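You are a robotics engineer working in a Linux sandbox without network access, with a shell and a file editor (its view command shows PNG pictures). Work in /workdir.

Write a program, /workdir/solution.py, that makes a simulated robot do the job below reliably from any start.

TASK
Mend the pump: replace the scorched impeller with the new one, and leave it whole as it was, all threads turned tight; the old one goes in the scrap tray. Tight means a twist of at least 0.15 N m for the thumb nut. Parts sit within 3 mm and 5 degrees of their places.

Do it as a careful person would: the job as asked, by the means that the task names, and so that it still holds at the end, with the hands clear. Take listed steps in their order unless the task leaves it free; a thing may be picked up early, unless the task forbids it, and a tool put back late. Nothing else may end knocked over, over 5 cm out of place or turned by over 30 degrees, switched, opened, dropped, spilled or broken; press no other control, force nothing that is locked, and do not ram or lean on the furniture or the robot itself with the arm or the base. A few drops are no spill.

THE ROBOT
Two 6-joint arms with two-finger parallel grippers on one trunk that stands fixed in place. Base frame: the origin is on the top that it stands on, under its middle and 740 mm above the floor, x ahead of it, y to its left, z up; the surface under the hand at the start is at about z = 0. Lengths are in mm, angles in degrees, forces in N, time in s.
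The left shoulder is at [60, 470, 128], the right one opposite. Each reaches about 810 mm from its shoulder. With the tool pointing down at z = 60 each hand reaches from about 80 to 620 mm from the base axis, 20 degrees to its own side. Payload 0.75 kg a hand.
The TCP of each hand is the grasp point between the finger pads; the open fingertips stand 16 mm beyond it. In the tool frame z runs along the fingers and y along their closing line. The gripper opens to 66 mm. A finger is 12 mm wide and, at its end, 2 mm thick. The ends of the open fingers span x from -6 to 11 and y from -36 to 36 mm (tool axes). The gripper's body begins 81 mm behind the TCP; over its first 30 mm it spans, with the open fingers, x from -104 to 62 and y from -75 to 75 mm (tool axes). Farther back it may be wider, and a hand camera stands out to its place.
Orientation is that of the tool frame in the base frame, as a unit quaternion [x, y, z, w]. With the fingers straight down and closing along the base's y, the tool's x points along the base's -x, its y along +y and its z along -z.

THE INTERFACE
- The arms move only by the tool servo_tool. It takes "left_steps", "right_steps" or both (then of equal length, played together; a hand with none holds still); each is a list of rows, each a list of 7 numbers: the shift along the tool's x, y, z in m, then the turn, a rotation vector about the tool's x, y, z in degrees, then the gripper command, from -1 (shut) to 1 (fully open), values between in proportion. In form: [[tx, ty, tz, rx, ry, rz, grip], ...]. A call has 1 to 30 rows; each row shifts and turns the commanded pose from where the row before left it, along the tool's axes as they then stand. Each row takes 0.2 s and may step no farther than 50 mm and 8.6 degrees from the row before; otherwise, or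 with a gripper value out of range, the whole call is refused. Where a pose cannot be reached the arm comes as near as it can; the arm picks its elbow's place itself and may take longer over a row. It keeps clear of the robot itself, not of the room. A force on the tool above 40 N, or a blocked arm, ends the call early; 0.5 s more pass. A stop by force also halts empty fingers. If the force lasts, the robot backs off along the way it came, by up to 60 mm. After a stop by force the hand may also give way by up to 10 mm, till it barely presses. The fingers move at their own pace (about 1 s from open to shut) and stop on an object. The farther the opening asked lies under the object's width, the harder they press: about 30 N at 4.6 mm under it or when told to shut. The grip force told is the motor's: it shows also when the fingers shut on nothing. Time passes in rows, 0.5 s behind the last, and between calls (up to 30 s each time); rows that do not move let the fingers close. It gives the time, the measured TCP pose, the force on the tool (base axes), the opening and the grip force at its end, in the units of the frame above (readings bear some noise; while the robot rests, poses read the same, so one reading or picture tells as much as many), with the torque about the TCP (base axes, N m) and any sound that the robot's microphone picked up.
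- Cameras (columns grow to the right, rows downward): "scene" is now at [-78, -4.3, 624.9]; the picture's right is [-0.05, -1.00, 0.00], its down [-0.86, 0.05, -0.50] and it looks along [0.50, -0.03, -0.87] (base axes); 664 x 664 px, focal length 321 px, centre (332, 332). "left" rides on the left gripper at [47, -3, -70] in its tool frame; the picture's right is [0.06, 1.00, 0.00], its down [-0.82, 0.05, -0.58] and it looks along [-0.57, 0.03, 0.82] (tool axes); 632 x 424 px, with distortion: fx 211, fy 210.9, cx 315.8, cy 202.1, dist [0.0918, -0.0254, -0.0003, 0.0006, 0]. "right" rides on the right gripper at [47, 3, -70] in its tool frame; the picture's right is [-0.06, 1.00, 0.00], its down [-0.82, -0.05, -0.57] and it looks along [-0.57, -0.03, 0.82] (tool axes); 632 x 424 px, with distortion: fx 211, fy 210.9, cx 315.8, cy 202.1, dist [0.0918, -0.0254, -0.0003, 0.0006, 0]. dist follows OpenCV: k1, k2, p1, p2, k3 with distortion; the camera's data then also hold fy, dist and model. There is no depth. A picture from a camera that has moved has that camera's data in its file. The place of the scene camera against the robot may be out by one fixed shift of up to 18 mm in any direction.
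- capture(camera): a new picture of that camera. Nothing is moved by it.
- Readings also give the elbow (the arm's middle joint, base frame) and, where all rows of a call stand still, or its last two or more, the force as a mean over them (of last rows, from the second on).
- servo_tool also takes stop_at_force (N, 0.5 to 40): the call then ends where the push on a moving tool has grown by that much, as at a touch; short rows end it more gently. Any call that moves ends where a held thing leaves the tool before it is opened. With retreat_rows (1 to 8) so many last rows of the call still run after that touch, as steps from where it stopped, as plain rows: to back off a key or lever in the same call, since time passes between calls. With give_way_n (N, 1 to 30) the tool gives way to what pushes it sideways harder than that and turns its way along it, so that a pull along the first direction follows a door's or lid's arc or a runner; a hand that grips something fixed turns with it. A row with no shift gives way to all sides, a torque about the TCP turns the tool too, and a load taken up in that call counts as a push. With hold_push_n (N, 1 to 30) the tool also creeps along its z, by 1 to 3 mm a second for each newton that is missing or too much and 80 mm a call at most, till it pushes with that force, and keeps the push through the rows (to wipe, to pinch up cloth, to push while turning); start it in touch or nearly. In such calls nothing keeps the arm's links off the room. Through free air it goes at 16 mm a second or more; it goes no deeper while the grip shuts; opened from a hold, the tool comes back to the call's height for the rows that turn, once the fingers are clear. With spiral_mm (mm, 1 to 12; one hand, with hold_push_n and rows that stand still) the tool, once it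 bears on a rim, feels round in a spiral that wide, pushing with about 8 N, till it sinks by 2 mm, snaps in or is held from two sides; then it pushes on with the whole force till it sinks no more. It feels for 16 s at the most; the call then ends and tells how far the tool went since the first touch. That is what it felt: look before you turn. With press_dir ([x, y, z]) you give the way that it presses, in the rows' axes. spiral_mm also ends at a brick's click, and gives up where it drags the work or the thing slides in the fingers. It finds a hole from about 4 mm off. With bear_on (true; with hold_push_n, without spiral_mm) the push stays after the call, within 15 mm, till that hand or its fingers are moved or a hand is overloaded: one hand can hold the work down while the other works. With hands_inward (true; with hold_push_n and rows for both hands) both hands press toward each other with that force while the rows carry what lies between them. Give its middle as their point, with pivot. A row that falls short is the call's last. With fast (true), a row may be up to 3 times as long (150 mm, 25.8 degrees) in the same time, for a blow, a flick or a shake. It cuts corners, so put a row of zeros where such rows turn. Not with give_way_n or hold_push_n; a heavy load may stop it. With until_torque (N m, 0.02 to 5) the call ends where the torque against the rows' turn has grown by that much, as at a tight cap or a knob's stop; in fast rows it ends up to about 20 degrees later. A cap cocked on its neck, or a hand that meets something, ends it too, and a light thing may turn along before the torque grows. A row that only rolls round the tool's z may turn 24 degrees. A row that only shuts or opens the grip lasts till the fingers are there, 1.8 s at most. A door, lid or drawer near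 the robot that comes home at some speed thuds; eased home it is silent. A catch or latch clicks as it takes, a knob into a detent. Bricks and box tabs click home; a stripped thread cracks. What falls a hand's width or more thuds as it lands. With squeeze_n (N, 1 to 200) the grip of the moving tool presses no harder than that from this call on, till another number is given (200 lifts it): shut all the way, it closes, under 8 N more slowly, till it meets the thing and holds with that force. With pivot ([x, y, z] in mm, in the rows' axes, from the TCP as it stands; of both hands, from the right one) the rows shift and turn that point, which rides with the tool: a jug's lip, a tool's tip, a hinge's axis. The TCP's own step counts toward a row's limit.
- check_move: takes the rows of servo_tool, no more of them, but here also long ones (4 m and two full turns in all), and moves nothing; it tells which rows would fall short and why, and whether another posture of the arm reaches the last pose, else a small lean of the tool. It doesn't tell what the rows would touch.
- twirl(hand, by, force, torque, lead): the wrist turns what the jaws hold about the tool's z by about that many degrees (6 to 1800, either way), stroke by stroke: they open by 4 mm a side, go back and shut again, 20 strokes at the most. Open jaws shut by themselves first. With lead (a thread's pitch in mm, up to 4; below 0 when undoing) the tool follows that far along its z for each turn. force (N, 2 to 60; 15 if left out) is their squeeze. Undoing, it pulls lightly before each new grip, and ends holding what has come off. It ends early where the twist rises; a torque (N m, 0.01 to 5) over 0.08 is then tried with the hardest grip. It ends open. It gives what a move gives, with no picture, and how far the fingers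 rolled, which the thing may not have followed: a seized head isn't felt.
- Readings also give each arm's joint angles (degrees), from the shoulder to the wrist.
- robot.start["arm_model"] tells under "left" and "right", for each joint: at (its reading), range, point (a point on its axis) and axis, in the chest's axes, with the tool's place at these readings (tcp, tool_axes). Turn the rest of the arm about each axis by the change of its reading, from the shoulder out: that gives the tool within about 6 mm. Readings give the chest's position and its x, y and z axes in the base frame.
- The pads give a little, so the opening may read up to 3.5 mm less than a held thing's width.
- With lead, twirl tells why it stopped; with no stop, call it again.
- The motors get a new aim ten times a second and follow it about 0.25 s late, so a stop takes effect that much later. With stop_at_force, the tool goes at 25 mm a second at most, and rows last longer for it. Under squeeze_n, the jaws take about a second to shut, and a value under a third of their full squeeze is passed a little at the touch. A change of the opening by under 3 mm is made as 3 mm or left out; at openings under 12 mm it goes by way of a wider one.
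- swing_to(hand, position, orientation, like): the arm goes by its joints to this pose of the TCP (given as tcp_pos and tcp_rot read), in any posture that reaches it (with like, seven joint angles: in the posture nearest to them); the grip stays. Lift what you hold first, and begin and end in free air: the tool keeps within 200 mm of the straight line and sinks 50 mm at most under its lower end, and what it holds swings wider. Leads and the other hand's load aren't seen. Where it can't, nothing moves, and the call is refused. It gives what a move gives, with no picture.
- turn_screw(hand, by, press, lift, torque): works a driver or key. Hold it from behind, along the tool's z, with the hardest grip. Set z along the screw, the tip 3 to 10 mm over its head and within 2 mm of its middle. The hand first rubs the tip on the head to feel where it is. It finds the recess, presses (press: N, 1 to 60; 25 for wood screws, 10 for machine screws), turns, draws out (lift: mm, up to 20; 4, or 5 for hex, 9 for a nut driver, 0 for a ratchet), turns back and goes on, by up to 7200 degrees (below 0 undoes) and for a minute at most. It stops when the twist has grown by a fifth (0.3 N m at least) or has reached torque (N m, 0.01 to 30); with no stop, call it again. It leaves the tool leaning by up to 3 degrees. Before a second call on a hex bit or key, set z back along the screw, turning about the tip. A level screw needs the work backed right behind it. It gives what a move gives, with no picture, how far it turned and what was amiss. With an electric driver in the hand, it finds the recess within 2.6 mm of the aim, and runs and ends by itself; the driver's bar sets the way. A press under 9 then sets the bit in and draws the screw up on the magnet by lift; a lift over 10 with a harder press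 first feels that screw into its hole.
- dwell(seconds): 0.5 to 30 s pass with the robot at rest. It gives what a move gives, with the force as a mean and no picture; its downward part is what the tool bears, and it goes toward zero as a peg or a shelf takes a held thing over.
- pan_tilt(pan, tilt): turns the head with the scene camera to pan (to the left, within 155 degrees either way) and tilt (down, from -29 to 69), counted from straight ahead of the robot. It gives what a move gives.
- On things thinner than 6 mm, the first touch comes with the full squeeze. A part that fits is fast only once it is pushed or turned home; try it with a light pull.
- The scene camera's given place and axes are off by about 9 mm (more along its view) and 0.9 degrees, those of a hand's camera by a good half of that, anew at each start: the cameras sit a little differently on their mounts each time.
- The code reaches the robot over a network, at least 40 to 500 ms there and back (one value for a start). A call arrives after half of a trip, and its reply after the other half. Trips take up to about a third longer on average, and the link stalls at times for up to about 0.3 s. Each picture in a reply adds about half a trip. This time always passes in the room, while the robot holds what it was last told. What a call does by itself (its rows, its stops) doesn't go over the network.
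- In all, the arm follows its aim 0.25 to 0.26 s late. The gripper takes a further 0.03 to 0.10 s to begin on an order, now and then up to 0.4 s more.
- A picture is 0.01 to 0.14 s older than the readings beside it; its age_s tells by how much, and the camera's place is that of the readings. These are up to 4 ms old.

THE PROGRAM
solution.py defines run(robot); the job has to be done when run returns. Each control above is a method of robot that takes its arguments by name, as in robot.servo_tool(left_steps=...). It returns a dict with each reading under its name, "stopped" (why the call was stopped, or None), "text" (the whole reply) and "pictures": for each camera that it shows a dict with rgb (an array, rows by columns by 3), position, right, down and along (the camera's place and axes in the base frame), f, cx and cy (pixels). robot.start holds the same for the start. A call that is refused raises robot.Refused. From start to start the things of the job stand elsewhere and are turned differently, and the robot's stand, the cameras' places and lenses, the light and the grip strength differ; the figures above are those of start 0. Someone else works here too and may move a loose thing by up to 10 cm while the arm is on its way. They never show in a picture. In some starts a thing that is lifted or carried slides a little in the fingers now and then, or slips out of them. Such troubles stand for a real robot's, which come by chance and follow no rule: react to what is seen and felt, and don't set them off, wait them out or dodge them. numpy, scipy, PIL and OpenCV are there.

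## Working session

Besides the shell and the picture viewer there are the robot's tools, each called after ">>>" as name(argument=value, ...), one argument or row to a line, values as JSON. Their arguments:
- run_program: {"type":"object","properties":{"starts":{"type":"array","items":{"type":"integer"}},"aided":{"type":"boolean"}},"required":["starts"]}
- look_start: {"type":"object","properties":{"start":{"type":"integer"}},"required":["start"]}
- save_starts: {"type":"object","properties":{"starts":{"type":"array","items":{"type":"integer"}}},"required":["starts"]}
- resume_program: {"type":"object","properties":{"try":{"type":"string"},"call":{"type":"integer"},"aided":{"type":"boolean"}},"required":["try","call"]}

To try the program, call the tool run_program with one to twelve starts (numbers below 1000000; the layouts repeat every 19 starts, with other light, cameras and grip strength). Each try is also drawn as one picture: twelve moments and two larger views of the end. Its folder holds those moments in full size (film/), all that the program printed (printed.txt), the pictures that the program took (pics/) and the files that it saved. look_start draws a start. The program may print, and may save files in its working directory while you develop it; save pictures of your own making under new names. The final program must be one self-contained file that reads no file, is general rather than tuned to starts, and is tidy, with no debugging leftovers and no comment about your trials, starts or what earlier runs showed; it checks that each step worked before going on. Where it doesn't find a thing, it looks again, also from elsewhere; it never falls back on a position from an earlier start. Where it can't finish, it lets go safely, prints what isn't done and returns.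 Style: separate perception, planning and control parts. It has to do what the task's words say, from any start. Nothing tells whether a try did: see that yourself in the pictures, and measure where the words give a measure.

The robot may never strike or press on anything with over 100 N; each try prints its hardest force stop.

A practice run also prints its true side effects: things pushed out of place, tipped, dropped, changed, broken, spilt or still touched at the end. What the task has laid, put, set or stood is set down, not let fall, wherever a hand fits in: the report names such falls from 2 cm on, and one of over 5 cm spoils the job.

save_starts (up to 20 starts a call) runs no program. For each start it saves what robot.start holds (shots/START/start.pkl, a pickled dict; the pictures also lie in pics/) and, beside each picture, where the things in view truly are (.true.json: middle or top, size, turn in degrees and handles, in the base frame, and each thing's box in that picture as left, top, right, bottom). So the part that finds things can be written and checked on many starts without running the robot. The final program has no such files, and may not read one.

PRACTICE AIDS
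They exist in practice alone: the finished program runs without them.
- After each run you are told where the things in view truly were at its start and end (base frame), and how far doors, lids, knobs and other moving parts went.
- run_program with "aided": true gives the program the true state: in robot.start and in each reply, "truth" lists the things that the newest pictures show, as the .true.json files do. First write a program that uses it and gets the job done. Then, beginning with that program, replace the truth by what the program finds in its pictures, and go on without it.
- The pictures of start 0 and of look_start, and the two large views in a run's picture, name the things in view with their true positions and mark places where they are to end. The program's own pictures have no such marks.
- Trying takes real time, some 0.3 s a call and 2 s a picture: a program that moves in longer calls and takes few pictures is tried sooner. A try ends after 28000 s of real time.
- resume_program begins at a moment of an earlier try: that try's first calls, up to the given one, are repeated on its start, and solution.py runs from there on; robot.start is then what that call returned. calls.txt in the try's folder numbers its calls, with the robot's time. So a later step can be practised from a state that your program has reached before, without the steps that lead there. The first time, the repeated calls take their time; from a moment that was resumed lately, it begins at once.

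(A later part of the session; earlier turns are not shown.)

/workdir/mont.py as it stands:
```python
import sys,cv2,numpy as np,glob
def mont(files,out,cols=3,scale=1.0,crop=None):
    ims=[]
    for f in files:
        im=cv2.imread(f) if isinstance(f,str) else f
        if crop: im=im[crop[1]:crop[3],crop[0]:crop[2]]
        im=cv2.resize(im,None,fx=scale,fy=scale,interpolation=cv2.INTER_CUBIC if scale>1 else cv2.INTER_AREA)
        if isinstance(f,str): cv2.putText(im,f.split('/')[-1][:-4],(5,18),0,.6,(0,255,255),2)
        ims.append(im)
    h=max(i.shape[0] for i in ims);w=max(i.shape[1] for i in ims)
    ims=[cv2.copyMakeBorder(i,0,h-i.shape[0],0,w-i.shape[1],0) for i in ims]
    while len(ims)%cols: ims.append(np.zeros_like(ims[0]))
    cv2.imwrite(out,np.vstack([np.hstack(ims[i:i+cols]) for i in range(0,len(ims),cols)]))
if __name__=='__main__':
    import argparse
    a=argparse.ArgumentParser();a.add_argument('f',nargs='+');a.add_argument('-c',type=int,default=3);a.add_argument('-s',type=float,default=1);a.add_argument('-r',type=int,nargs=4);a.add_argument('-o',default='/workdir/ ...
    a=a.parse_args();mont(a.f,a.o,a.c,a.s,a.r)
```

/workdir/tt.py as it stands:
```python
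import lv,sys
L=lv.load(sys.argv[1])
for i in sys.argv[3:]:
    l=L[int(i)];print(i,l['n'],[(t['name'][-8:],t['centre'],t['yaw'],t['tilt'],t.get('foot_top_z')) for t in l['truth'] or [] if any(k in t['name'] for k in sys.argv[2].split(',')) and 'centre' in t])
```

View /workdir/v/a.png

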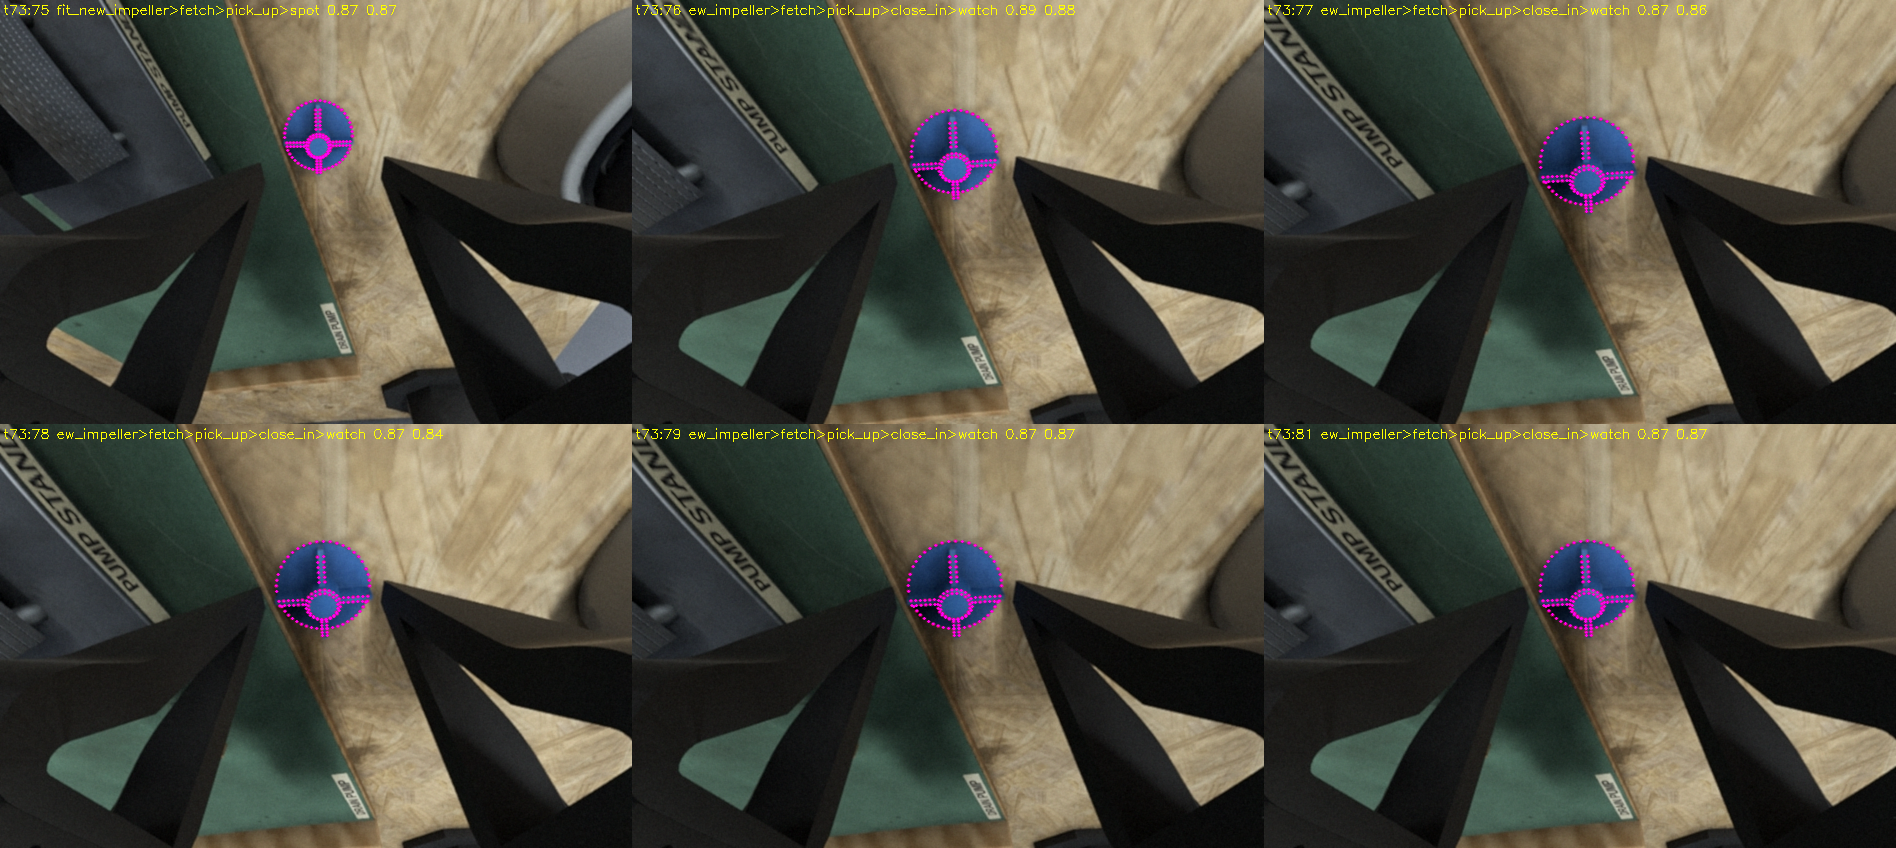

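```bash
cd /workdir && awk '/INJECT/{f=1} f' runs/036_start70/trace.txt | grep -v "ENGAGE\|REST" | cut -c1-170 | head -40; python tt.py 036_start70 housing 109 110 111 112; echo; awk '/INJECT/{f=1} f' runs/036_start76/trace.txt | grep -v "ENGAGE\|REST" | cut -c1-170 | head -60;  python tt.py 036_start76 housing 68 69 70
```

```text
[447 t663 p108] INJECT ('drop', 7, 0.8) [301.55  60.76 138.27]
[448 t665 p108]   roll 1 (0, 28.8) True twist -0.01 l tip [301.41  60.08 168.62] F[-1.5  1.6 -0.6] gap 29.0
[449 t666 p108] PRINT the housing slipped out of the fingers; trying again
[449 t666 p108] RECOVER
[451 t668 p108]   roll 1 (0, 28.8) True twist -0.02 l tip [301.84  60.62 167.72] F[ 1.5 -2.6  2.1] gap 29.0
[452 t671 p108]   follow 12 l tip [302.15  60.81 212.62] F[-1.8  4.8 -2.6] gap 29.0 err [ 0.29  0.16 -0.1 ] j [60. 24. 57. -0. 98. 68.]
[452 t671 p108] PICK_UP
[453 t672 p108]   roll 1 (0, 42) True twist -0.03 l tip [302.84  60.36 213.02] F[-2.8  3.8 -2.2] gap 42.0
[454 t675 p108]   follow 9 l tip [301.4   62.34 114.82] F[ 0.  -0.5  1.8] gap 42.0 err [0.12 1.96 1.82] j [60. 23. 76.  0. 79. 85.]
[455 t675 p109]     find housing 0.36 60 [302.88 162.5   29.1    2.37 -16.27  64.95]
[455 t675 p109]     find housing 0.27 35 [ 507.01 -105.42   13.2    -0.12    0.28  -36.34]
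[455 t675 p109]     find housing 0.21 63 [297.93  61.05  22.53  13.7  -24.03 -15.78]
[455 t675 p109] SEARCH
[456 t686 p109]   follow 21 l tip [267.16 388.83 229.62] F[ 0.  -0.8 -1.3] gap 42.0 err [-3.08 -0.94 -0.39] j [ 20. -27. 113.   2.  92.  20.]
[458 t689 p110]   follow 12 l tip [310.01 161.73 184.03] F[-1.5  2.3 -0.4] gap 42.0 err [ 1.   -0.01  0.03] j [51.  6. 88.  1. 85.  6.]
[459 t689 p111]     find housing 0.39 119 [303.24 159.1   15.69  -0.71  -0.17  60.75]
[459 t689 p111]     find housing 0.32 73 [296.59  67.81   1.47   0.11   0.33  47.36]
[460 t694 p111]   follow 6 l tip [302.15  58.86 180.03] F[-1.7  4.3 -1.5] gap 42.0 err [ 0.84 -1.45 -3.97] j [60. 23. 64.  0. 91. 15.]
[461 t694 p112]     find housing 0.32 64 [316.93 169.36   4.92   0.25   0.73 -70.76]
[461 t694 p112]     find housing 0.25 77 [297.15  53.21   8.71  -0.31  -0.1   30.09]
[462 t699 p112]   follow 3 l tip [297.62  12.82 182.12] F[-2.4  4.5 -2.9] gap 42.0 err [-1.37 -0.62 -1.88] j [63. 34. 46.  0. 99. 18.]
[463 t699 p113]     find housing 0.27 78 [295.43  50.63  42.14  24.41 -16.85  34.9 ]
[464 t704 p113]   follow 8 l tip [297.93 162.96 184.73] F[ 2.2 -2.8  1.7] gap 42.0 err [-0.28 -0.43  0.73] j [52.  5. 89.  0. 84.  8.]
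[465 t704 p114]     find housing 0.45 140 [304.1  161.94  12.8   -0.9    0.82  53.64]
[465 t704 p114]     find housing 0.35 52 [308.95  68.08  29.25  -0.13  -0.29  72.75]
[466 t710 p114]   follow 10 l tip [178.29  10.77 182.82] F[-0.5  4.7 -0.7] gap 42.0 err [-0.75 -2.   -1.18] j [ 76.  23.  64.  -0.  92. -14.]
[467 t710 p115]     find housing 0.18 46 [278.05  63.33  26.12  -0.34   0.27  71.08]
[468 t716 p115]   follow 15 l tip [417.83 163.31 183.04] F[-3.7  1.9 -2.1] gap 42.0 err [-0.27 -0.57 -0.96] j [40. 22. 66.  1. 91. -5.]
[469 t716 p116]     find housing 0.25 59 [324.38 128.21  19.6   -0.39  -0.3  -86.98]
[469 t716 p116]     find housing 0.25 77 [292.87  47.61  23.83  -0.5   -0.29 -71.89]
[470 t724 p116]   follow 12 l tip [179.67 163.31 185.15] F[ 0.3 -2.3  0.7] gap 42.0 err [1.35 0.69 1.15] j [ 69.  -7. 103.  -0.  82. -20.]
[471 t724 p117]     find housing 0.41 126 [309.08 150.3   21.21  -0.53   0.12  41.06]
[471 t724 p117]     find housing 0.58 45 [308.49  57.36  25.45 -35.79  34.64 151.82]
[471 t724 p117]     colour 0.29
[472 t733 p117]   follow 23 l tip [279.32 106.69  89.33] F[-0.9  0.7 -0.7] gap 42.0 err [ 3.52 -1.4   1.19] j [  60.   -4.  135.  -61.    3. -126.]
[473 t733 p118]     track housing 0.15 39 [-1.78 -0.39 -0.36 -0.8   3.17  0.17]
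[473 t733 p118]     find housing 0.42 60 [308.25 162.12  25.23 -19.05 -21.83  56.41]
[473 t733 p118]     find housing 0.47 76 [ 455.26   54.66   11.    -33.31   21.19 -117.35]
[473 t733 p118]     find housing 0.19 57 [289.15  60.11  19.91  -0.16  -0.19  96.36]
[473 t733 p118] SEARCH
109 455 [(' housing', [311.0, 167.0, 38.0], 140.0, 141, [-34.0, 109.0])]
110 457 [(' housing', [311.0, 167.0, 38.0], 140.0, 141, [-34.0, 109.0])]
111 459 [(' housing', [311.0, 167.0, 38.0], 140.0, 141, [-34.0, 109.0])]
112 461 [(' housing', [311.0, 167.0, 38.0], 140.0, 141, [-34.0, 109.0])]

[287 t528 p67] INJECT ('drop', 4, 0.4) [305.14  60.59 137.72]
[288 t529 p67]   roll 1 (0, 28.8) True twist -0.04 l tip [304.84  61.29 169.38] F[ 2.2 -4.3  0.7] gap 29.0
[289 t530 p67] PRINT the housing slipped out of the fingers; trying again
[289 t530 p67] RECOVER
[291 t533 p67]   roll 1 (0, 28.8) True twist 0.01 l tip [304.61  61.38 169.59] F[ 0.4 -1.6  0.7] gap 29.0
[292 t536 p67]   follow 12 l tip [304.72  60.95 214.18] F[-2.8  5.5 -2.5] gap 29.0 err [ 0.12 -0.45 -0.4 ] j [ 60.  25.  55.  -2. 100.  68.]
[292 t536 p67] PICK_UP
[293 t537 p67]   roll 1 (0, 42) True twist -0.06 l tip [304.82  60.79 214.28] F[-1.1  2.3 -0.5] gap 42.0
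[294 t540 p67]   follow 9 l tip [305.66  62.15 113.29] F[ 0.2 -0.6  1.9] gap 42.0 err [0.49 0.7  0.29] j [60. 24. 76. -2. 79. 85.]
[295 t540 p68]     find housing 0.35 103 [259.45 223.47  21.16   2.57 -28.81  72.62]
[295 t540 p68]     find housing 0.24 67 [325.07  58.89  21.57   0.2   -0.25 101.31]
[295 t540 p68] SEARCH
[296 t550 p68]   follow 21 l tip [267.54 388.86 231.7 ] F[ 0.3  0.3 -2.3] gap 42.0 err [-2.66 -0.8   1.7 ] j [ 22. -28. 113.  -0.  92.  22.]
[298 t554 p69]   follow 10 l tip [262.31 202.46 182.61] F[-1.9  2.1 -1.9] gap 42.0 err [-0.69  1.12 -1.39] j [ 54.  -5. 102.  -2.  83.   9.]
[299 t554 p70]     find housing 0.42 117 [263.14 207.78   5.77   0.53  -1.04 -57.57]
[299 t554 p70]     find housing 0.22 57 [304.91 114.78  10.33   2.53  -1.12 -11.69]
[300 t560 p70]   follow 8 l tip [304.12  60.8  180.61] F[-2.6  3.8 -1.5] gap 42.0 err [-0.98 -0.82 -3.39] j [60. 24. 63. -2. 93. 15.]
[301 t560 p71]     find housing 0.33 103 [298.27  38.07  37.8   13.42  -5.67 -21.86]
[302 t565 p71]   follow 3 l tip [302.61  15.99 182.09] F[-2.   5.4 -2.2] gap 42.0 err [-0.61 -0.78 -1.91] j [ 63.  34.  45.  -2. 100.  17.]
[303 t565 p72]     find housing 0.29 84 [299.89  48.21  39.94  19.14 -16.23  28.95]
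[304 t570 p72]   follow 8 l tip [302.79 165.97 185.4 ] F[ 2.  -4.   1.7] gap 42.0 err [ 0.35 -0.66  1.4 ] j [52.  5. 89. -2. 85.  8.]
[305 t570 p73]     find housing 0.41 83 [262.79 198.82  23.19  -6.5   -1.56 -61.3 ]
[305 t570 p73]     find housing 0.4 58 [294.34  41.93  14.59 -11.09   4.12 105.47]
[306 t577 p73]   follow 10 l tip [184.13  17.03 182.01] F[-1.5  4.7 -1.3] gap 42.0 err [ 0.8   0.89 -1.99] j [ 76.  23.  65.  -3.  93. -14.]
[307 t577 p74]     find housing 0.2 50 [287.93  70.84  19.72   0.18   0.25  69.36]
[308 t584 p74]   follow 15 l tip [423.74 166.8  182.39] F[-2.5  2.6 -2. ] gap 42.0 err [ 1.44 -0.38 -1.61] j [40. 22. 65. -1. 91. -5.]
[309 t584 p75]     find housing 0.33 96 [298.27  32.47  29.77   0.57   0.93 134.26]
[310 t590 p75]   follow 13 l tip [182.12 166.68 186.31] F[ 2.4 -2.5  0.4] gap 42.0 err [-0.43  0.71  2.31] j [ 70.  -6. 103.  -2.  83. -20.]
[311 t590 p76]     find housing 0.43 126 [271.73 194.61  10.95   0.54   0.38  61.35]
[311 t590 p76]     find housing 0.23 25 [274.29  79.01   9.16 -25.99  -7.36   3.55]
[312 t597 p76]   follow 13 l tip [268.62 389.66 231.81] F[-0.2 -0.5 -1.4] gap 42.0 err [-1.59 -0.    1.8 ] j [ 21. -28. 113.  -0.  92.  21.]
[313 t599 p76]   roll 1 (0, 14) True twist 0.02 r tip [ 264.15 -392.86  233.29] F[-0.3 -0.3 -0.2] gap 13.9
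[315 t600 p77]   roll 1 (0, 40) True twist 0.01 r tip [ 264.14 -392.87  233.33] F[ 1.   0.6 -0.8] gap 39.9
[317 t602 p78]   roll 1 (0, 66.0) True twist 0.02 r tip [ 264.04 -392.87  233.33] F[ 1.  -0.3 -0.3] gap 65.9
[318 t602 p79] fingers 1.0 [-0.19  1.8  -3.19 -0.55  0.06  0.29]
[319 t608 p79]   follow 21 r tip [278.06  16.25 167.21] F[-2.6 -6.1 -2.1] gap 65.9 err [-0.67 -0.2  -0.79] j [ 66.  41.  37.  -0. 103.  66.]
[320 t608 p80]     pump 70 0.81 344 [ 1.65 -2.46 -1.52 -1.29 -0.66  1.55]
[321 t611 p80]   follow 8 r tip [ 303.01 -132.5   183.43] F[3.  3.8 1.1] gap 65.9 err [-0.98  0.86 -0.57] j [55. 12. 81. -1. 88. 54.]
[322 t611 p81]     find housing 0.3 84 [285.72  59.93   1.45  -0.06  -0.14 -30.46]
[323 t615 p81]   follow 7 r tip [ 423.16 -132.3   183.45] F[-3.2 -2.8 -1.7] gap 65.9 err [-0.78  0.47 -0.55] j [44. 30. 53. -1. 98. 42.]
[324 t615 p82]     find housing 0 0 
[325 t619 p82]   follow 12 r tip [ 183.33 -133.31  184.76] F[0.9 2.7 1.2] gap 65.9 err [-0.75  0.59  0.76] j [71.  1. 95. -1. 85. 24.]
[326 t619 p83]     find housing 0.46 118 [291.64 206.75 -10.12  -0.45  -0.11  31.75]
[326 t619 p83]     find housing 0.35 102 [299.38  75.     6.93  -0.26   0.04 -82.39]
[327 t627 p83]   follow 14 r tip [ 268.13 -390.3   229.67] F[ 0.6 -0.2 -2.6] gap 65.9 err [-2.   -0.48 -0.33] j [ 22. -26. 112.  -1.  93.  20.]
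[328 t629 p83]   follow 5 l tip [300.95 316.45 182.91] F[-1.9  1.6 -1.8] gap 42.0 err [-0.67 -0.16 -1.09] j [ 34. -15. 112.  -1.  82.  34.]
[329 t629 p84]     find housing 0.33 89 [270.97 184.81  -2.34  -0.8   -0.96  60.22]
[329 t629 p84]     find housing 0.27 61 [301.76  82.53  19.09   0.3   -0.    -4.4 ]
[330 t635 p84]   follow 7 l tip [421.97 316.12 181.61] F[-3.   1.1 -1.8] gap 42.0 err [ 0.44 -1.11 -2.39] j [24.  6. 89. -1. 84. 23.]
[331 t635 p85]     find housing 0 0 
[332 t639 p85]   follow 13 l tip [183.22 316.25 187.72] F[ 0.4 -1.8  1.2] gap 42.0 err [1.28 0.44 3.72] j [ 54. -33. 125.  -2.  86.   9.]
[333 t639 p86]     find housing 0.59 174 [275.44 201.25  29.09  -2.14 -36.14  64.18]
[333 t639 p86]     colour 0.41
[334 t646 p86]   follow 18 l tip [232.26 176.6  100.74] F[0.1 2.3 0.2] gap 42.0 err [-0.27 -0.1  -1.14] j [ 81.   7. 112. -35.  77. 135.]
[335 t646 p87]     find housing 0.38 109 [279.78 207.52  20.64   0.77   0.81  56.59]
[335 t646 p87] SEARCH
[336 t653 p87]   follow 17 l tip [267.83 389.8  230.71] F[ 0.  -0.1 -2.3] gap 42.0 err [-2.27 -0.03  0.71] j [ 22. -28. 113.  -1.  92.  22.]
[338 t656 p88]   follow 10 l tip [263.54 201.87 181.88] F[-1.2  2.2 -1.4] gap 42.0 err [ 0.48  0.44 -2.12] j [ 54.  -4. 101.  -2.  83.  10.]
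[339 t656 p89]     find housing 0.38 120 [ 254.04  198.88   -3.12  -21.14  -10.62 -175.99]
[339 t656 p89]     find housing 0.45 134 [262.49 206.76  35.16   0.39   0.82  69.72]
68 295 [(' housing', [265.0, 206.0, 38.0], 153.0, 141, [-34.0, 109.0])]
69 297 [(' housing', [265.0, 206.0, 38.0], 153.0, 141, [-34.0, 109.0])]
70 299 [(' housing', [265.0, 206.0, 38.0], 153.0, 141, [-34.0, 109.0])]
```

```bash
cd /workdir && python lv.py 036_start70 109 110 111 036_start76 68 69 70 71 72 73 -c 3 -s 1
```

```text
(no output)
```

View /workdir/v/a.png

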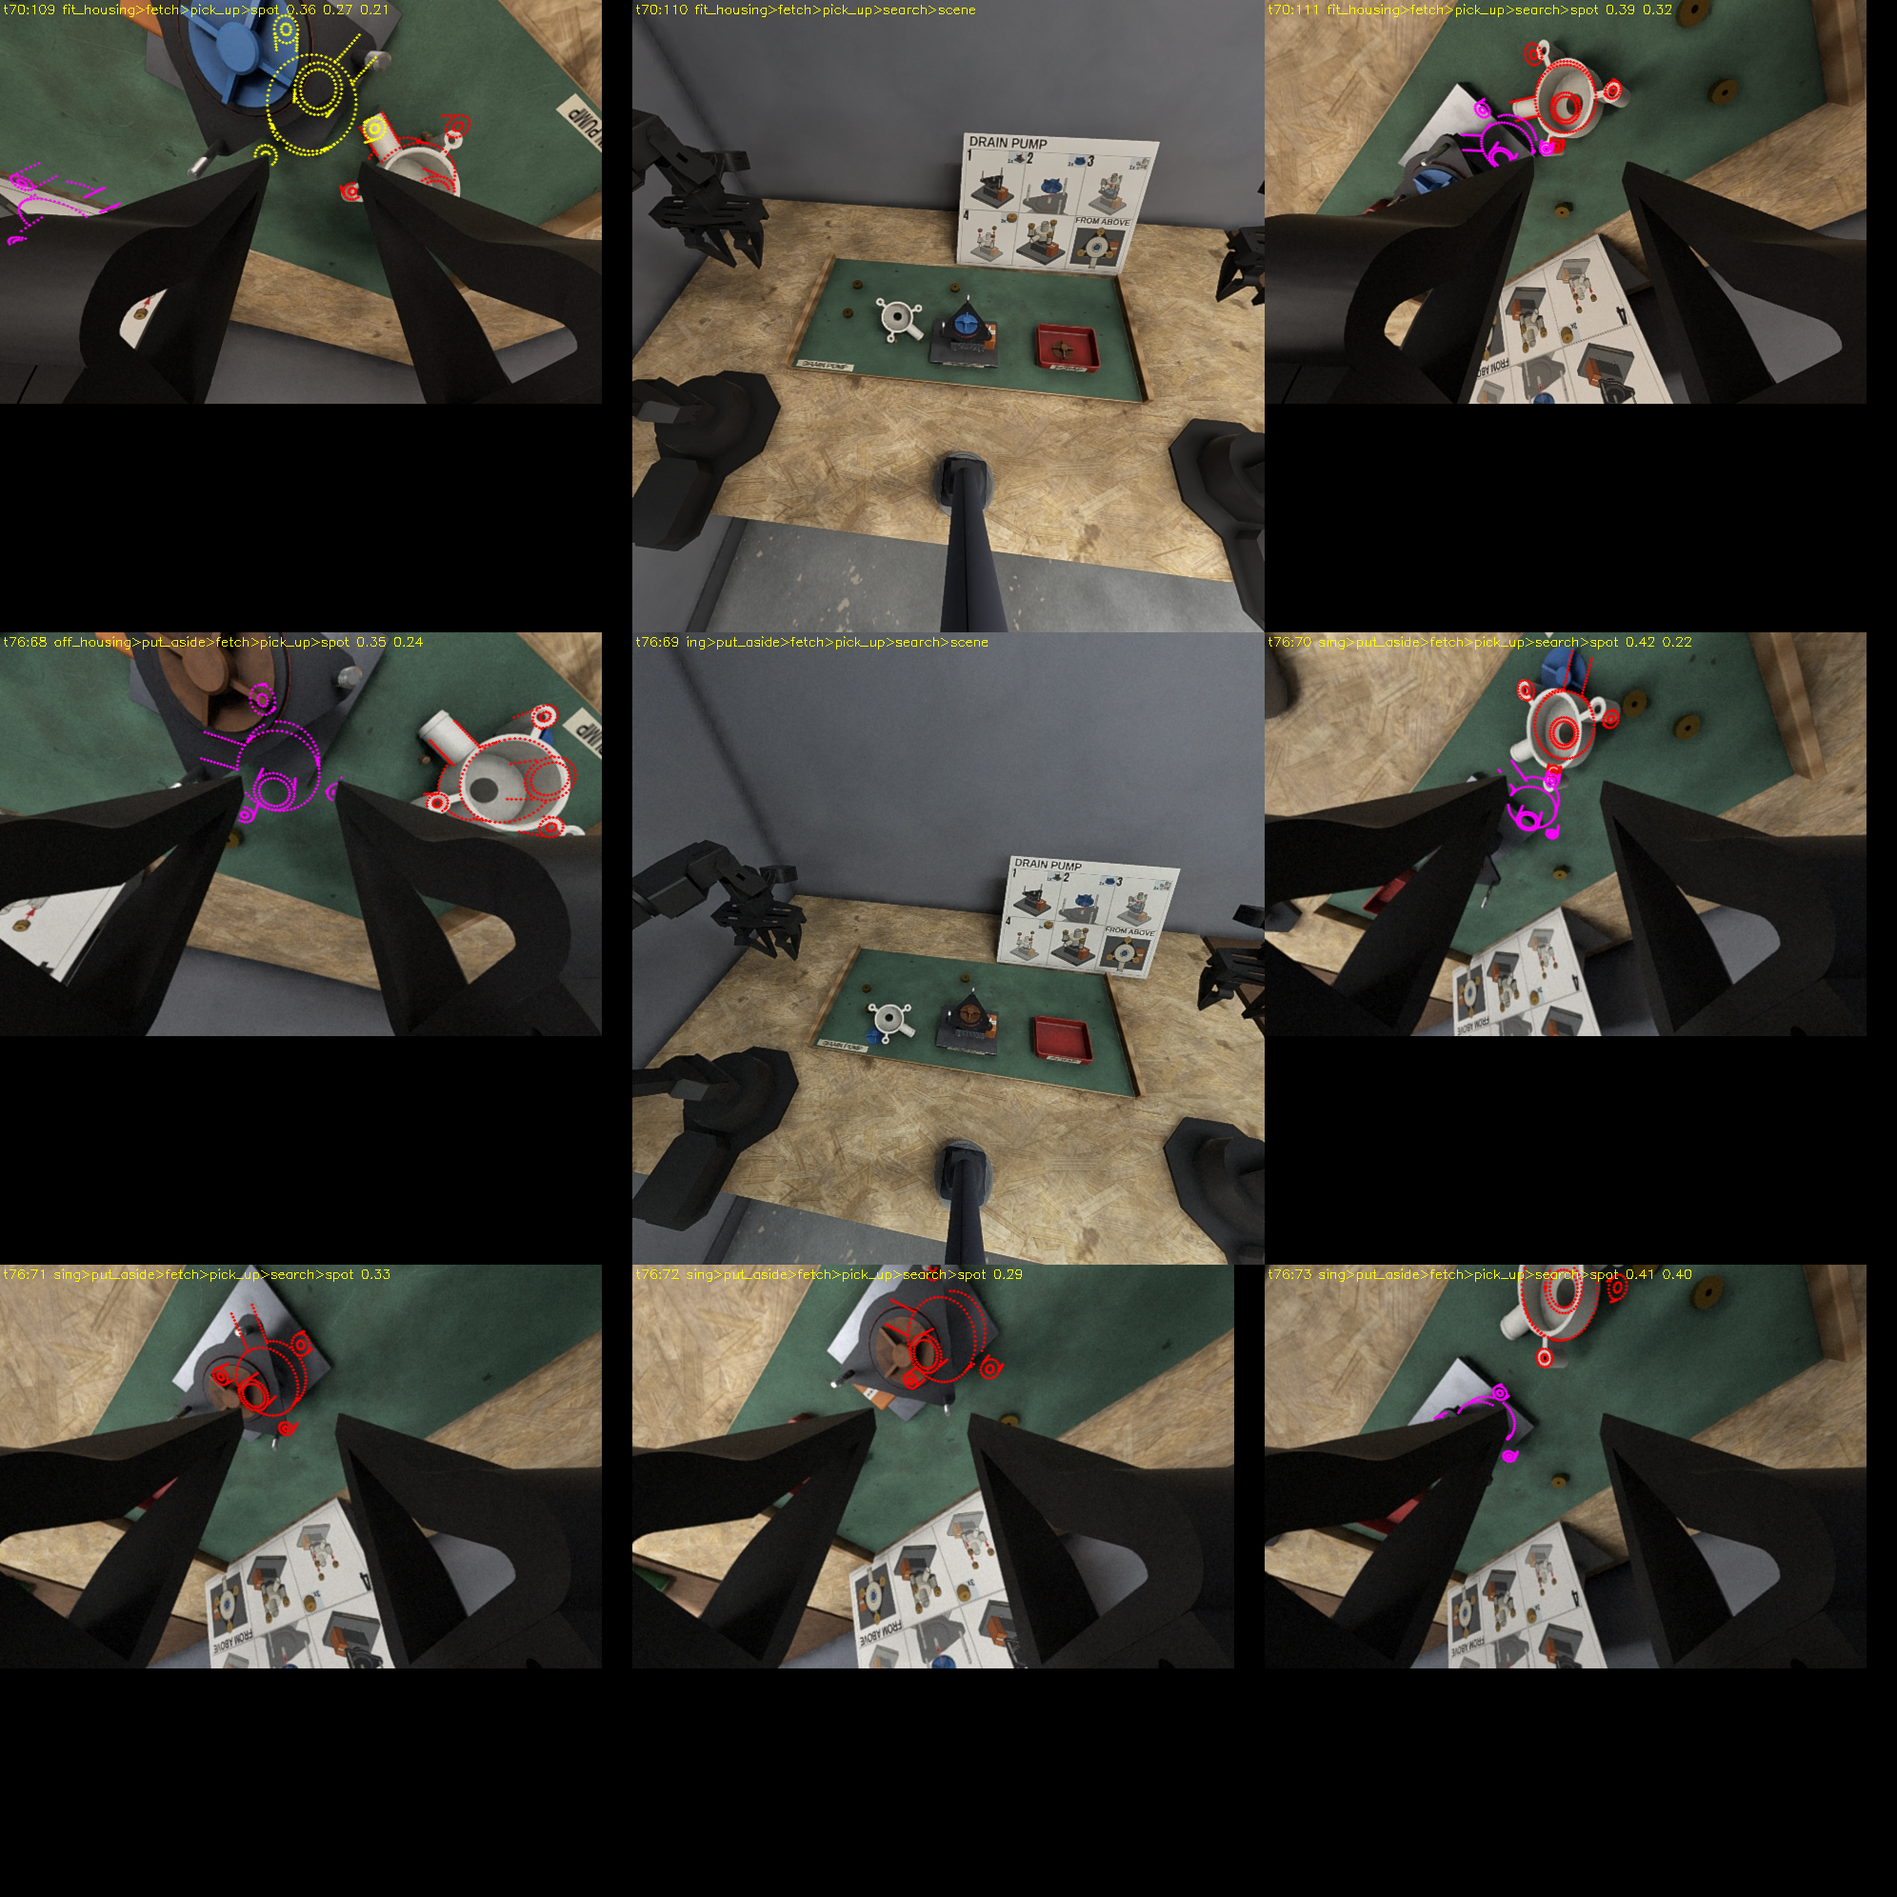

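```bash
cd /workdir && awk '/INJECT/{f=1} f' runs/036_start69/trace.txt | grep -v "ENGAGE\|REST" | cut -c1-200 | head -75; python tt.py 036_start69 motor,nut 141 142 143 144 145 146 147 148 150 152 154 156
```

```text
[552 t785 p140] INJECT ('drop', 8, 0.6) [369.82  37.37 135.52]
[553 t786 p140] REPLY None ['heard: thud']
[553 t786 p140]   roll 1 (0, 26.3) True twist 0.0 l tip [369.83  37.5  143.8 ] F[ 2.  -4.9 -0.1] gap 26.7
[554 t787 p140] PRINT the thumb nut slipped out of the fingers; trying again
[554 t787 p140] RECOVER
[556 t790 p140]   roll 1 (0, 26.3) True twist -0.01 l tip [369.8   36.96 145.43] F[-1.5  1.2 -1.3] gap 26.1
[557 t792 p140]   follow 7 l tip [369.86  36.77 174.82] F[-4.4  5.3 -2.2] gap 26.1 err [-0.05 -0.05  4.39] j [ 55.  44.  28.  -1. 109.  98.]
[557 t792 p140] PICK_UP
[558 t793 p140]   roll 1 (0, 32) True twist 0.03 l tip [369.86  36.77 174.82] F[-1.5  2.7 -1.4] gap 32.0
[560 t802 p140]   follow 36 l tip [370.29  40.07  62.32] F[ 0.  -0.5  0.3] gap 32.0 err [1.05 2.88 5.32] j [  54.   41.   57.   -0.   84. -101.]
[561 t802 p141]     find thumb nut 0.69 54 [364.96  46.07  27.56 -92.01  39.87 105.21]
[561 t802 p141]     colour 0.79
[563 t811 p141]   follow 31 l tip [343.13  72.19  61.31] F[0.9 0.4 1.9] gap 32.0 err [-0.81  3.65  3.02] j [ 56.  11. 118. -15.  11.  17.]
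[564 t811 p142]     track thumb nut 0.79 58 [ 3.27  0.35 -8.77 -6.79 -7.23  4.7 ]
[564 t811 p142]     find thumb nut 0.79 58 [ 368.34   46.22   18.76 -105.14   41.11  100.84]
[564 t811 p142]     colour 0.25
[564 t811 p142] SEARCH
[565 t818 p142]   follow 26 l tip [266.46 390.84 230.55] F[ 0.3 -0.7 -2.7] gap 32.0 err [-3.86  1.18  0.54] j [ 22. -26. 112.  -0.  94.  16.]
[567 t823 p143]   follow 19 l tip [362.46  46.22 137.83] F[-3.2  3.8 -0.6] gap 32.0 err [-2.48  0.11 -3.17] j [55. 38. 48. -0. 97.  4.]
[568 t823 p144]     track thumb nut 0.7 57 [ -1.46  -2.78  -2.32 -13.08 -12.76   2.56]
[568 t823 p144]     find thumb nut 0.79 70 [336.19  34.43  19.24   1.03  85.32  -0.07]
[568 t823 p144]     colour 0.06
[568 t823 p144]     find thumb nut 0.8 40 [ 233.74 -353.36   30.96 -109.34    5.38  138.46]
[568 t823 p144]     colour 0.0
[569 t826 p144]   follow 5 l tip [306.84  22.47 153.22] F[ 3.  -4.9  2. ] gap 32.0 err [-1.02 -2.28 -6.02] j [61. 36. 48. -0. 99. 10.]
[570 t826 p145]     track thumb nut 0.58 49 [-3.29 -2.75  1.35 -5.14 -5.38  2.99]
[570 t826 p145]     track thumb nut 0.57 36 [-1.07  0.28  1.5  -0.24 -0.02 -0.01]
[570 t826 p145]     track thumb nut 0.57 46 [-0.39  0.45  1.52 -0.29  0.25 -0.  ]
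[570 t826 p145]     find thumb nut 0.57 46 [ 363.97   11.9    47.42  -68.86 -166.29    0.9 ]
[570 t826 p145]     colour 0.62
[571 t831 p145]   follow 14 l tip [371.08  52.74  56.04] F[4.2 3.5 1.9] gap 31.0 err [ 8.8   9.86 -8.47] j [ 53.  52.  39.  -0. 103.   5.]
[572 t831 p146]     track thumb nut 0.71 56 [ 2.19 -1.13 -8.58 -6.11 -6.35  1.81]
[572 t831 p146]     find thumb nut 0.7 55 [ 363.84   42.08   19.94 -111.3    43.16   95.84]
[572 t831 p146]     colour 0.85
[573 t836 p146] PRINT the left arm was stopped: out of reach; trying again
[573 t836 p146] RECOVER
[575 t838 p146]   roll 1 (0, 42.0) True twist 0.06 l tip [354.8   43.7  113.09] F[ 3.3 -4.5  4.7] gap 41.9
[575 t838 p146] PICK_UP
[576 t840 p146]   roll 1 (0, 32) True twist 0.0 l tip [354.91  44.89 109.21] F[ 2.4 -2.3  0.9] gap 32.0
[577 t844 p146]   follow 14 l tip [367.65  43.42  54.79] F[ 3.6 -4.5  0.9] gap 32.0 err [2.21 2.61 0.52] j [ 54.  53.  37.   1. 103.   7.]
[578 t844 p147]     track thumb nut 0.71 60 [ 0.71 -0.38 -3.01  0.82  0.38 -2.39]
[578 t844 p147]     find thumb nut 0.68 57 [ 364.57   41.79   17.23 -108.68   44.87   94.8 ]
[578 t844 p147]     colour 0.86
[578 t844 p147] CLOSE_IN
[579 t847 p147]   follow 8 l tip [369.56  42.03  27.79] F[ 8.8 -7.5  7.4] gap 32.0 err [ 6.96 -1.53  2.03] j [54. 54. 40.  1. 99.  6.]
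[580 t848 p147]   settle 1 [ 6.33 -0.42  1.63 -0.77 -0.98  1.88] [ 17.1 -16.7   9.7]
[582 t849 p148]     track thumb nut 0.64 54 [ 0.04  0.41  1.64 -0.9  -1.14 -1.17]
[583 t850 p148]   settle 1 [ 4.98  2.47 -0.81 -0.33 -0.46  1.45] [ 16.2 -15.3   5.4]
[585 t851 p149]     track thumb nut 0.54 44 [ 1.05 -0.69 -1.85 -2.54 -2.22  1.23]
[586 t853 p149]   settle 1 [ 4.78  2.12  1.19 -0.05 -0.39  0.53] [ 16.8 -13.9   6. ]
[588 t854 p150]     track thumb nut 0.48 41 [ 1.87 -1.85 -6.85 -1.4  -2.26 -2.58]
[588 t854 p150]   settle 0 [3.89 3.2  8.15 1.17 1.74 3.11] [ 15.1 -11.5   6. ]
[590 t855 p151]     track thumb nut 0.48 41 [ 0.22  0.38  1.05 -0.19 -0.04  0.37]
[591 t856 p151]   settle 1 [ 5.28  0.49  6.71 -0.54 -0.75  1.19] [ 17.1 -13.7   8. ]
[593 t857 p152]     track thumb nut 0.41 35 [ 0.45 -1.22 -2.35 -0.77 -1.41 -1.8 ]
[593 t857 p152] PRINT the fingers do not get round the thumb nut; trying again
[593 t857 p152] RECOVER
[595 t859 p152]   roll 1 (0, 41.4) True twist 0.29 l tip [370.72  44.13  26.86] F[ 9.5 -2.3  0.9] gap 40.9
[596 t863 p152]   follow 12 l tip [360.89  45.85  51.73] F[ 3.5 -3.6 -4. ] gap 41.6 err [ -9.28   1.17 -20.2 ] j [55. 45. 51. -1. 92.  1.]
[596 t863 p152] PICK_UP
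[597 t864 p152]   roll 1 (0, 32) True twist 0.16 l tip [358.31  43.24  56.42] F[ 3.1 -4.7 -4.3] gap 32.3
[598 t869 p152]   follow 20 l tip [356.7   33.78  36.63] F[-0.6 -0.5  1.2] gap 32.3 err [-12.89  -2.4   -4.82] j [ 56.  61.  25.  -1. 111.  -1.]
[599 t869 p153]     track thumb nut 0.66 54 [-1.    3.72  7.21 -0.28  1.74  4.89]
[599 t869 p153]     find thumb nut 0.65 54 [ 363.83   42.93   24.69 -109.71   42.03   97.61]
[599 t869 p153]     colour 0.87
[600 t876 p153]   follow 19 l tip [362.99  38.27  57.81] F[-0.8  0.1  0.4] gap 32.3 err [-7.12 -1.75  9.3 ] j [ 55.  61.  21.   1. 114.   4.]
[601 t876 p154]     track thumb nut 0.64 54 [-2.68  0.31  2.35  1.19  4.27  7.21]
[601 t876 p154]     find thumb nut 0.71 60 [ 362.38   42.86   23.76 -110.01   38.58  101.32]
[601 t876 p154]     colour 0.73
[601 t876 p154] CLOSE_IN
[602 t879 p154]   follow 7 l tip [347.87  48.34  18.28] F[ 4.7 -5.3  0.9] gap 32.3 err [-10.54   2.06 -15.19] j [55. 46. 56.  1. 88. 10.]
[608 t884 p154]   settle 6 [-0.44 -0.13 -0.88  0.46 -0.12  0.08] [ 2.4 -3.6 -1.5]
[609 t884 p155]     track thumb nut 0.84 71 [-2.65  1.11 -0.17  3.12  3.72 -1.53]
[613 t888 p155]   settle 4 [ 0.03 -0.1   1.24 -0.24 -0.09 -0.14] [-1.1  1.8  1. ]
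[614 t888 p156]     track thumb nut 0.83 72 [-0.16 -0.18  0.93 -0.24 -0.28 -0.58]
141 561 [('humb nut', [354.0, 42.0, 22.0], -132.0, 90, [8.0, 36.0]), ('humb nut', [286.0, 213.0, 18.0], -173.0, 0, [11.0, 25.0]), ('humb nut', [255.0, 273.0, 18.0], 41.0, 0, [11.0, 25.0]), ('mp motor', [278.0, 19.0, 67.0], -89.0, 0, [11.0, 123.0])]
142 564 [('humb nut', [354.0, 42.0, 22.0], -132.0, 90, [8.0, 36.0]), ('humb nut', [286.0, 213.0, 18.0], -173.0, 0, [11.0, 25.0]), ('humb nut', [255.0, 273.0, 18.0], 41.0, 0, [11.0, 25.0]), ('mp motor', [278.0, 19.0, 67.0], -89.0, 0, [11.0, 123.0])]
143 566 [('humb nut', [354.0, 42.0, 22.0], -132.0, 90, [8.0, 36.0]), ('humb nut', [286.0, 213.0, 18.0], -173.0, 0, [11.0, 25.0]), ('humb nut', [255.0, 273.0, 18.0], 41.0, 0, [11.0, 25.0]), ('mp motor', [278.0, 19.0, 67.0], -89.0, 0, [11.0, 123.0])]
144 568 [('humb nut', [354.0, 42.0, 22.0], -132.0, 90, [8.0, 36.0]), ('humb nut', [286.0, 213.0, 18.0], -173.0, 0, [11.0, 25.0]), ('humb nut', [255.0, 273.0, 18.0], 41.0, 0, [11.0, 25.0]), ('mp motor', [278.0, 19.0, 67.0], -89.0, 0, [11.0, 123.0])]
145 570 [('humb nut', [354.0, 42.0, 22.0], -132.0, 90, [8.0, 36.0]), ('humb nut', [286.0, 213.0, 18.0], -173.0, 0, [11.0, 25.0]), ('humb nut', [255.0, 273.0, 18.0], 41.0, 0, [11.0, 25.0]), ('mp motor', [278.0, 19.0, 67.0], -89.0, 0, [11.0, 123.0])]
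146 572 [('humb nut', [354.0, 42.0, 22.0], -132.0, 90, [8.0, 36.0]), ('humb nut', [286.0, 213.0, 18.0], -173.0, 0, [11.0, 25.0]), ('humb nut', [255.0, 273.0, 18.0], 41.0, 0, [11.0, 25.0]), ('mp motor', [278.0, 19.0, 67.0], -89.0, 0, [11.0, 123.0])]
147 578 [('humb nut', [354.0, 42.0, 22.0], -132.0, 90, [8.0, 36.0]), ('humb nut', [286.0, 213.0, 18.0], -173.0, 0, [11.0, 25.0]), ('humb nut', [255.0, 273.0, 18.0], 41.0, 0, [11.0, 25.0]), ('mp motor', [278.0, 19.0, 67.0], -89.0, 0, [11.0, 123.0])]
148 582 [('humb nut', [353.0, 42.0, 22.0], -132.0, 90, [8.0, 36.0]), ('humb nut', [286.0, 213.0, 18.0], -173.0, 0, [11.0, 25.0]), ('humb nut', [255.0, 273.0, 18.0], 41.0, 0, [11.0, 25.0]), ('mp motor', [277.0, 21.0, 67.0], -88.0, 0, [11.0, 123.0])]
150 588 [('humb nut', [354.0, 42.0, 22.0], -130.0, 90, [8.0, 36.0]), ('humb nut', [286.0, 213.0, 18.0], -173.0, 0, [11.0, 25.0]), ('humb nut', [255.0, 273.0, 18.0], 41.0, 0, [11.0, 25.0]), ('mp motor', [273.0, 25.0, 67.0], -85.0, 0, [11.0, 123.0])]
152 593 [('humb nut', [353.0, 42.0, 22.0], -130.0, 90, [8.0, 36.0]), ('humb nut', [285.0, 213.0, 18.0], -173.0, 0, [11.0, 25.0]), ('humb nut', [255.0, 273.0, 18.0], 41.0, 0, [11.0, 25.0]), ('mp motor', [272.0, 25.0, 67.0], -84.0, 0, [11.0, 123.0])]
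154 601 [('humb nut', [352.0, 43.0, 22.0], -126.0, 90, [8.0, 36.0]), ('humb nut', [285.0, 213.0, 18.0], -173.0, 0, [11.0, 25.0]), ('humb nut', [255.0, 273.0, 18.0], 41.0, 0, [11.0, 25.0]), ('mp motor', [268.0, 34.0, 67.0], -77.0, 0, [11.0, 123.0])]
156 614 [('humb nut', [351.0, 41.0, 22.0], -130.0, 90, [8.0, 36.0]), ('humb nut', [285.0, 213.0, 18.0], -173.0, 0, [11.0, 25.0]), ('humb nut', [255.0, 273.0, 18.0], 41.0, 0, [11.0, 25.0]), ('mp motor', [268.0, 34.0, 67.0], -77.0, 0, [11.0, 123.0])]
```

```bash
cd /workdir && awk '/slipped/{f=1} f' runs/036_start75/trace.txt | grep -v "ENGAGE\|REST" | cut -c1-200 | head -36; python lv.py 036_start69 141 142 143 144 146 152 036_start75 22 23 24 -c 3 -s .9
```

```text
[64 t137 p21] PRINT the thumb nut slipped out of the fingers; trying again
[64 t137 p21] RECOVER
[66 t139 p21]   roll 1 (0, 10.0) True twist -0.02 l tip [424.68  57.09  47.11] F[-0.6  0.1 -0.1] gap 9.9
[67 t142 p21]   follow 12 l tip [424.56  57.14  91.69] F[-1.2  0.2 -1.6] gap 9.9 err [-0.09  0.01 -0.42] j [ 49.  42.  49.  -1.  87. -29.]
[67 t142 p21] PICK_UP
[68 t144 p21]   roll 1 (0, 32) True twist 0.0 l tip [424.78  57.25  92.7 ] F[ 2.  -2.6 -0.9] gap 32.0
[69 t145 p21]   follow 2 l tip [425.47  56.25  62.32] F[ 1.8 -0.2  1.6] gap 32.0 err [-0.29  0.67  5.32] j [ 49.  43.  52.  -1.  83. -26.]
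[70 t145 p22]     track thumb nut 0.93 56 [ 0.04 -0.02 -0.27 -0.12 -0.18 -0.  ]
[70 t145 p22]     track thumb nut 0.79 68 [-0.07  0.02 -0.31  0.03 -0.39  0.  ]
[70 t145 p22]     find thumb nut 0.79 68 [423.76  95.21  25.13 -88.3  156.34  -0.56]
[70 t145 p22]     colour 0.89
[71 t156 p22]   follow 15 l tip [403.81 112.21  49.51] F[ 0.8 -1.6  1.4] gap 32.0 err [-1.82 -1.54  3.24] j [ 47.  13. 125.   5. -10.  -6.]
[72 t156 p23]     track thumb nut 0.78 71 [-3.86 -3.09  2.27 -0.01  1.53  0.01]
[72 t156 p23]     track thumb nut 0.57 49 [-0.45  0.35  0.32 -0.19  0.5   0.04]
[72 t156 p23]     track thumb nut 0.78 72 [ 0.45 -0.47 -0.35 -0.04  0.22  0.02]
[72 t156 p23]     find thumb nut 0.78 72 [ 419.88   92.11   27.44  -68.55 -165.82    0.77]
[72 t156 p23]     colour 0.53
[73 t167 p23] PRINT the left arm was stopped: out of reach; trying again
[73 t167 p23] RECOVER
[75 t169 p23]   roll 1 (0, 42.0) True twist 0.07 l tip [404.61 113.86  48.58] F[ 0.4 -0.9  0.4] gap 42.1
[76 t172 p23] PRINT the left arm was stopped: out of reach
[76 t172 p23] PICK_UP
[77 t176 p23]   roll 1 (0, 32) True twist 0.05 l tip [402.41 111.25  58.57] F[ 1.7 -1.5 -1.9] gap 32.0
[78 t178 p23]   follow 5 l tip [412.35 117.94  59.99] F[-2.9  2.1  0.5] gap 32.0 err [-1.29  0.93 10.97] j [  32.   16.  117.   85.   31. -114.]
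[79 t178 p24]     track thumb nut 0.86 78 [-0.9   5.28 -7.24 -0.22  0.83 -0.  ]
[79 t178 p24]     track thumb nut 0.69 57 [-0.5   1.79  1.11  0.42  0.61  0.06]
[79 t178 p24]     track thumb nut 0.86 79 [ 0.4  -1.56 -1.04 -0.09  0.41  0.  ]
[79 t178 p24]     find thumb nut 0.86 79 [ 418.85   97.53   20.32  -68.41 -165.34    0.13]
[80 t187 p24]   follow 2 l tip [413.26 122.63  50.93] F[-0.8 -0.7  1. ] gap 32.0 err [0.66 0.39 8.78] j [  31.   17.  117.   85.   32. -116.]
[81 t187 p25]     track thumb nut 0.78 72 [ 0.73 -1.37 -0.31 -0.08  1.09  0.01]
[81 t187 p25]     track thumb nut 0.57 48 [-0.65  2.33  1.43  0.19  0.57  0.02]
[81 t187 p25]     track thumb nut 0.76 70 [ 0.72 -2.74 -1.57 -0.07  0.49  0.02]
[81 t187 p25]     find thumb nut 0.76 70 [ 419.46   96.3    20.13  -46.25 -172.86    0.25]
[81 t187 p25]     colour 0.42
[81 t187 p25] CLOSE_IN
[82 t194 p25]   follow 9 l tip [417.87 102.16  30.54] F[-1.8  1.9  1.2] gap 32.0 err [-0.26  0.4   5.53] j [  33.   22.  114.   87.   31. -115.]
```

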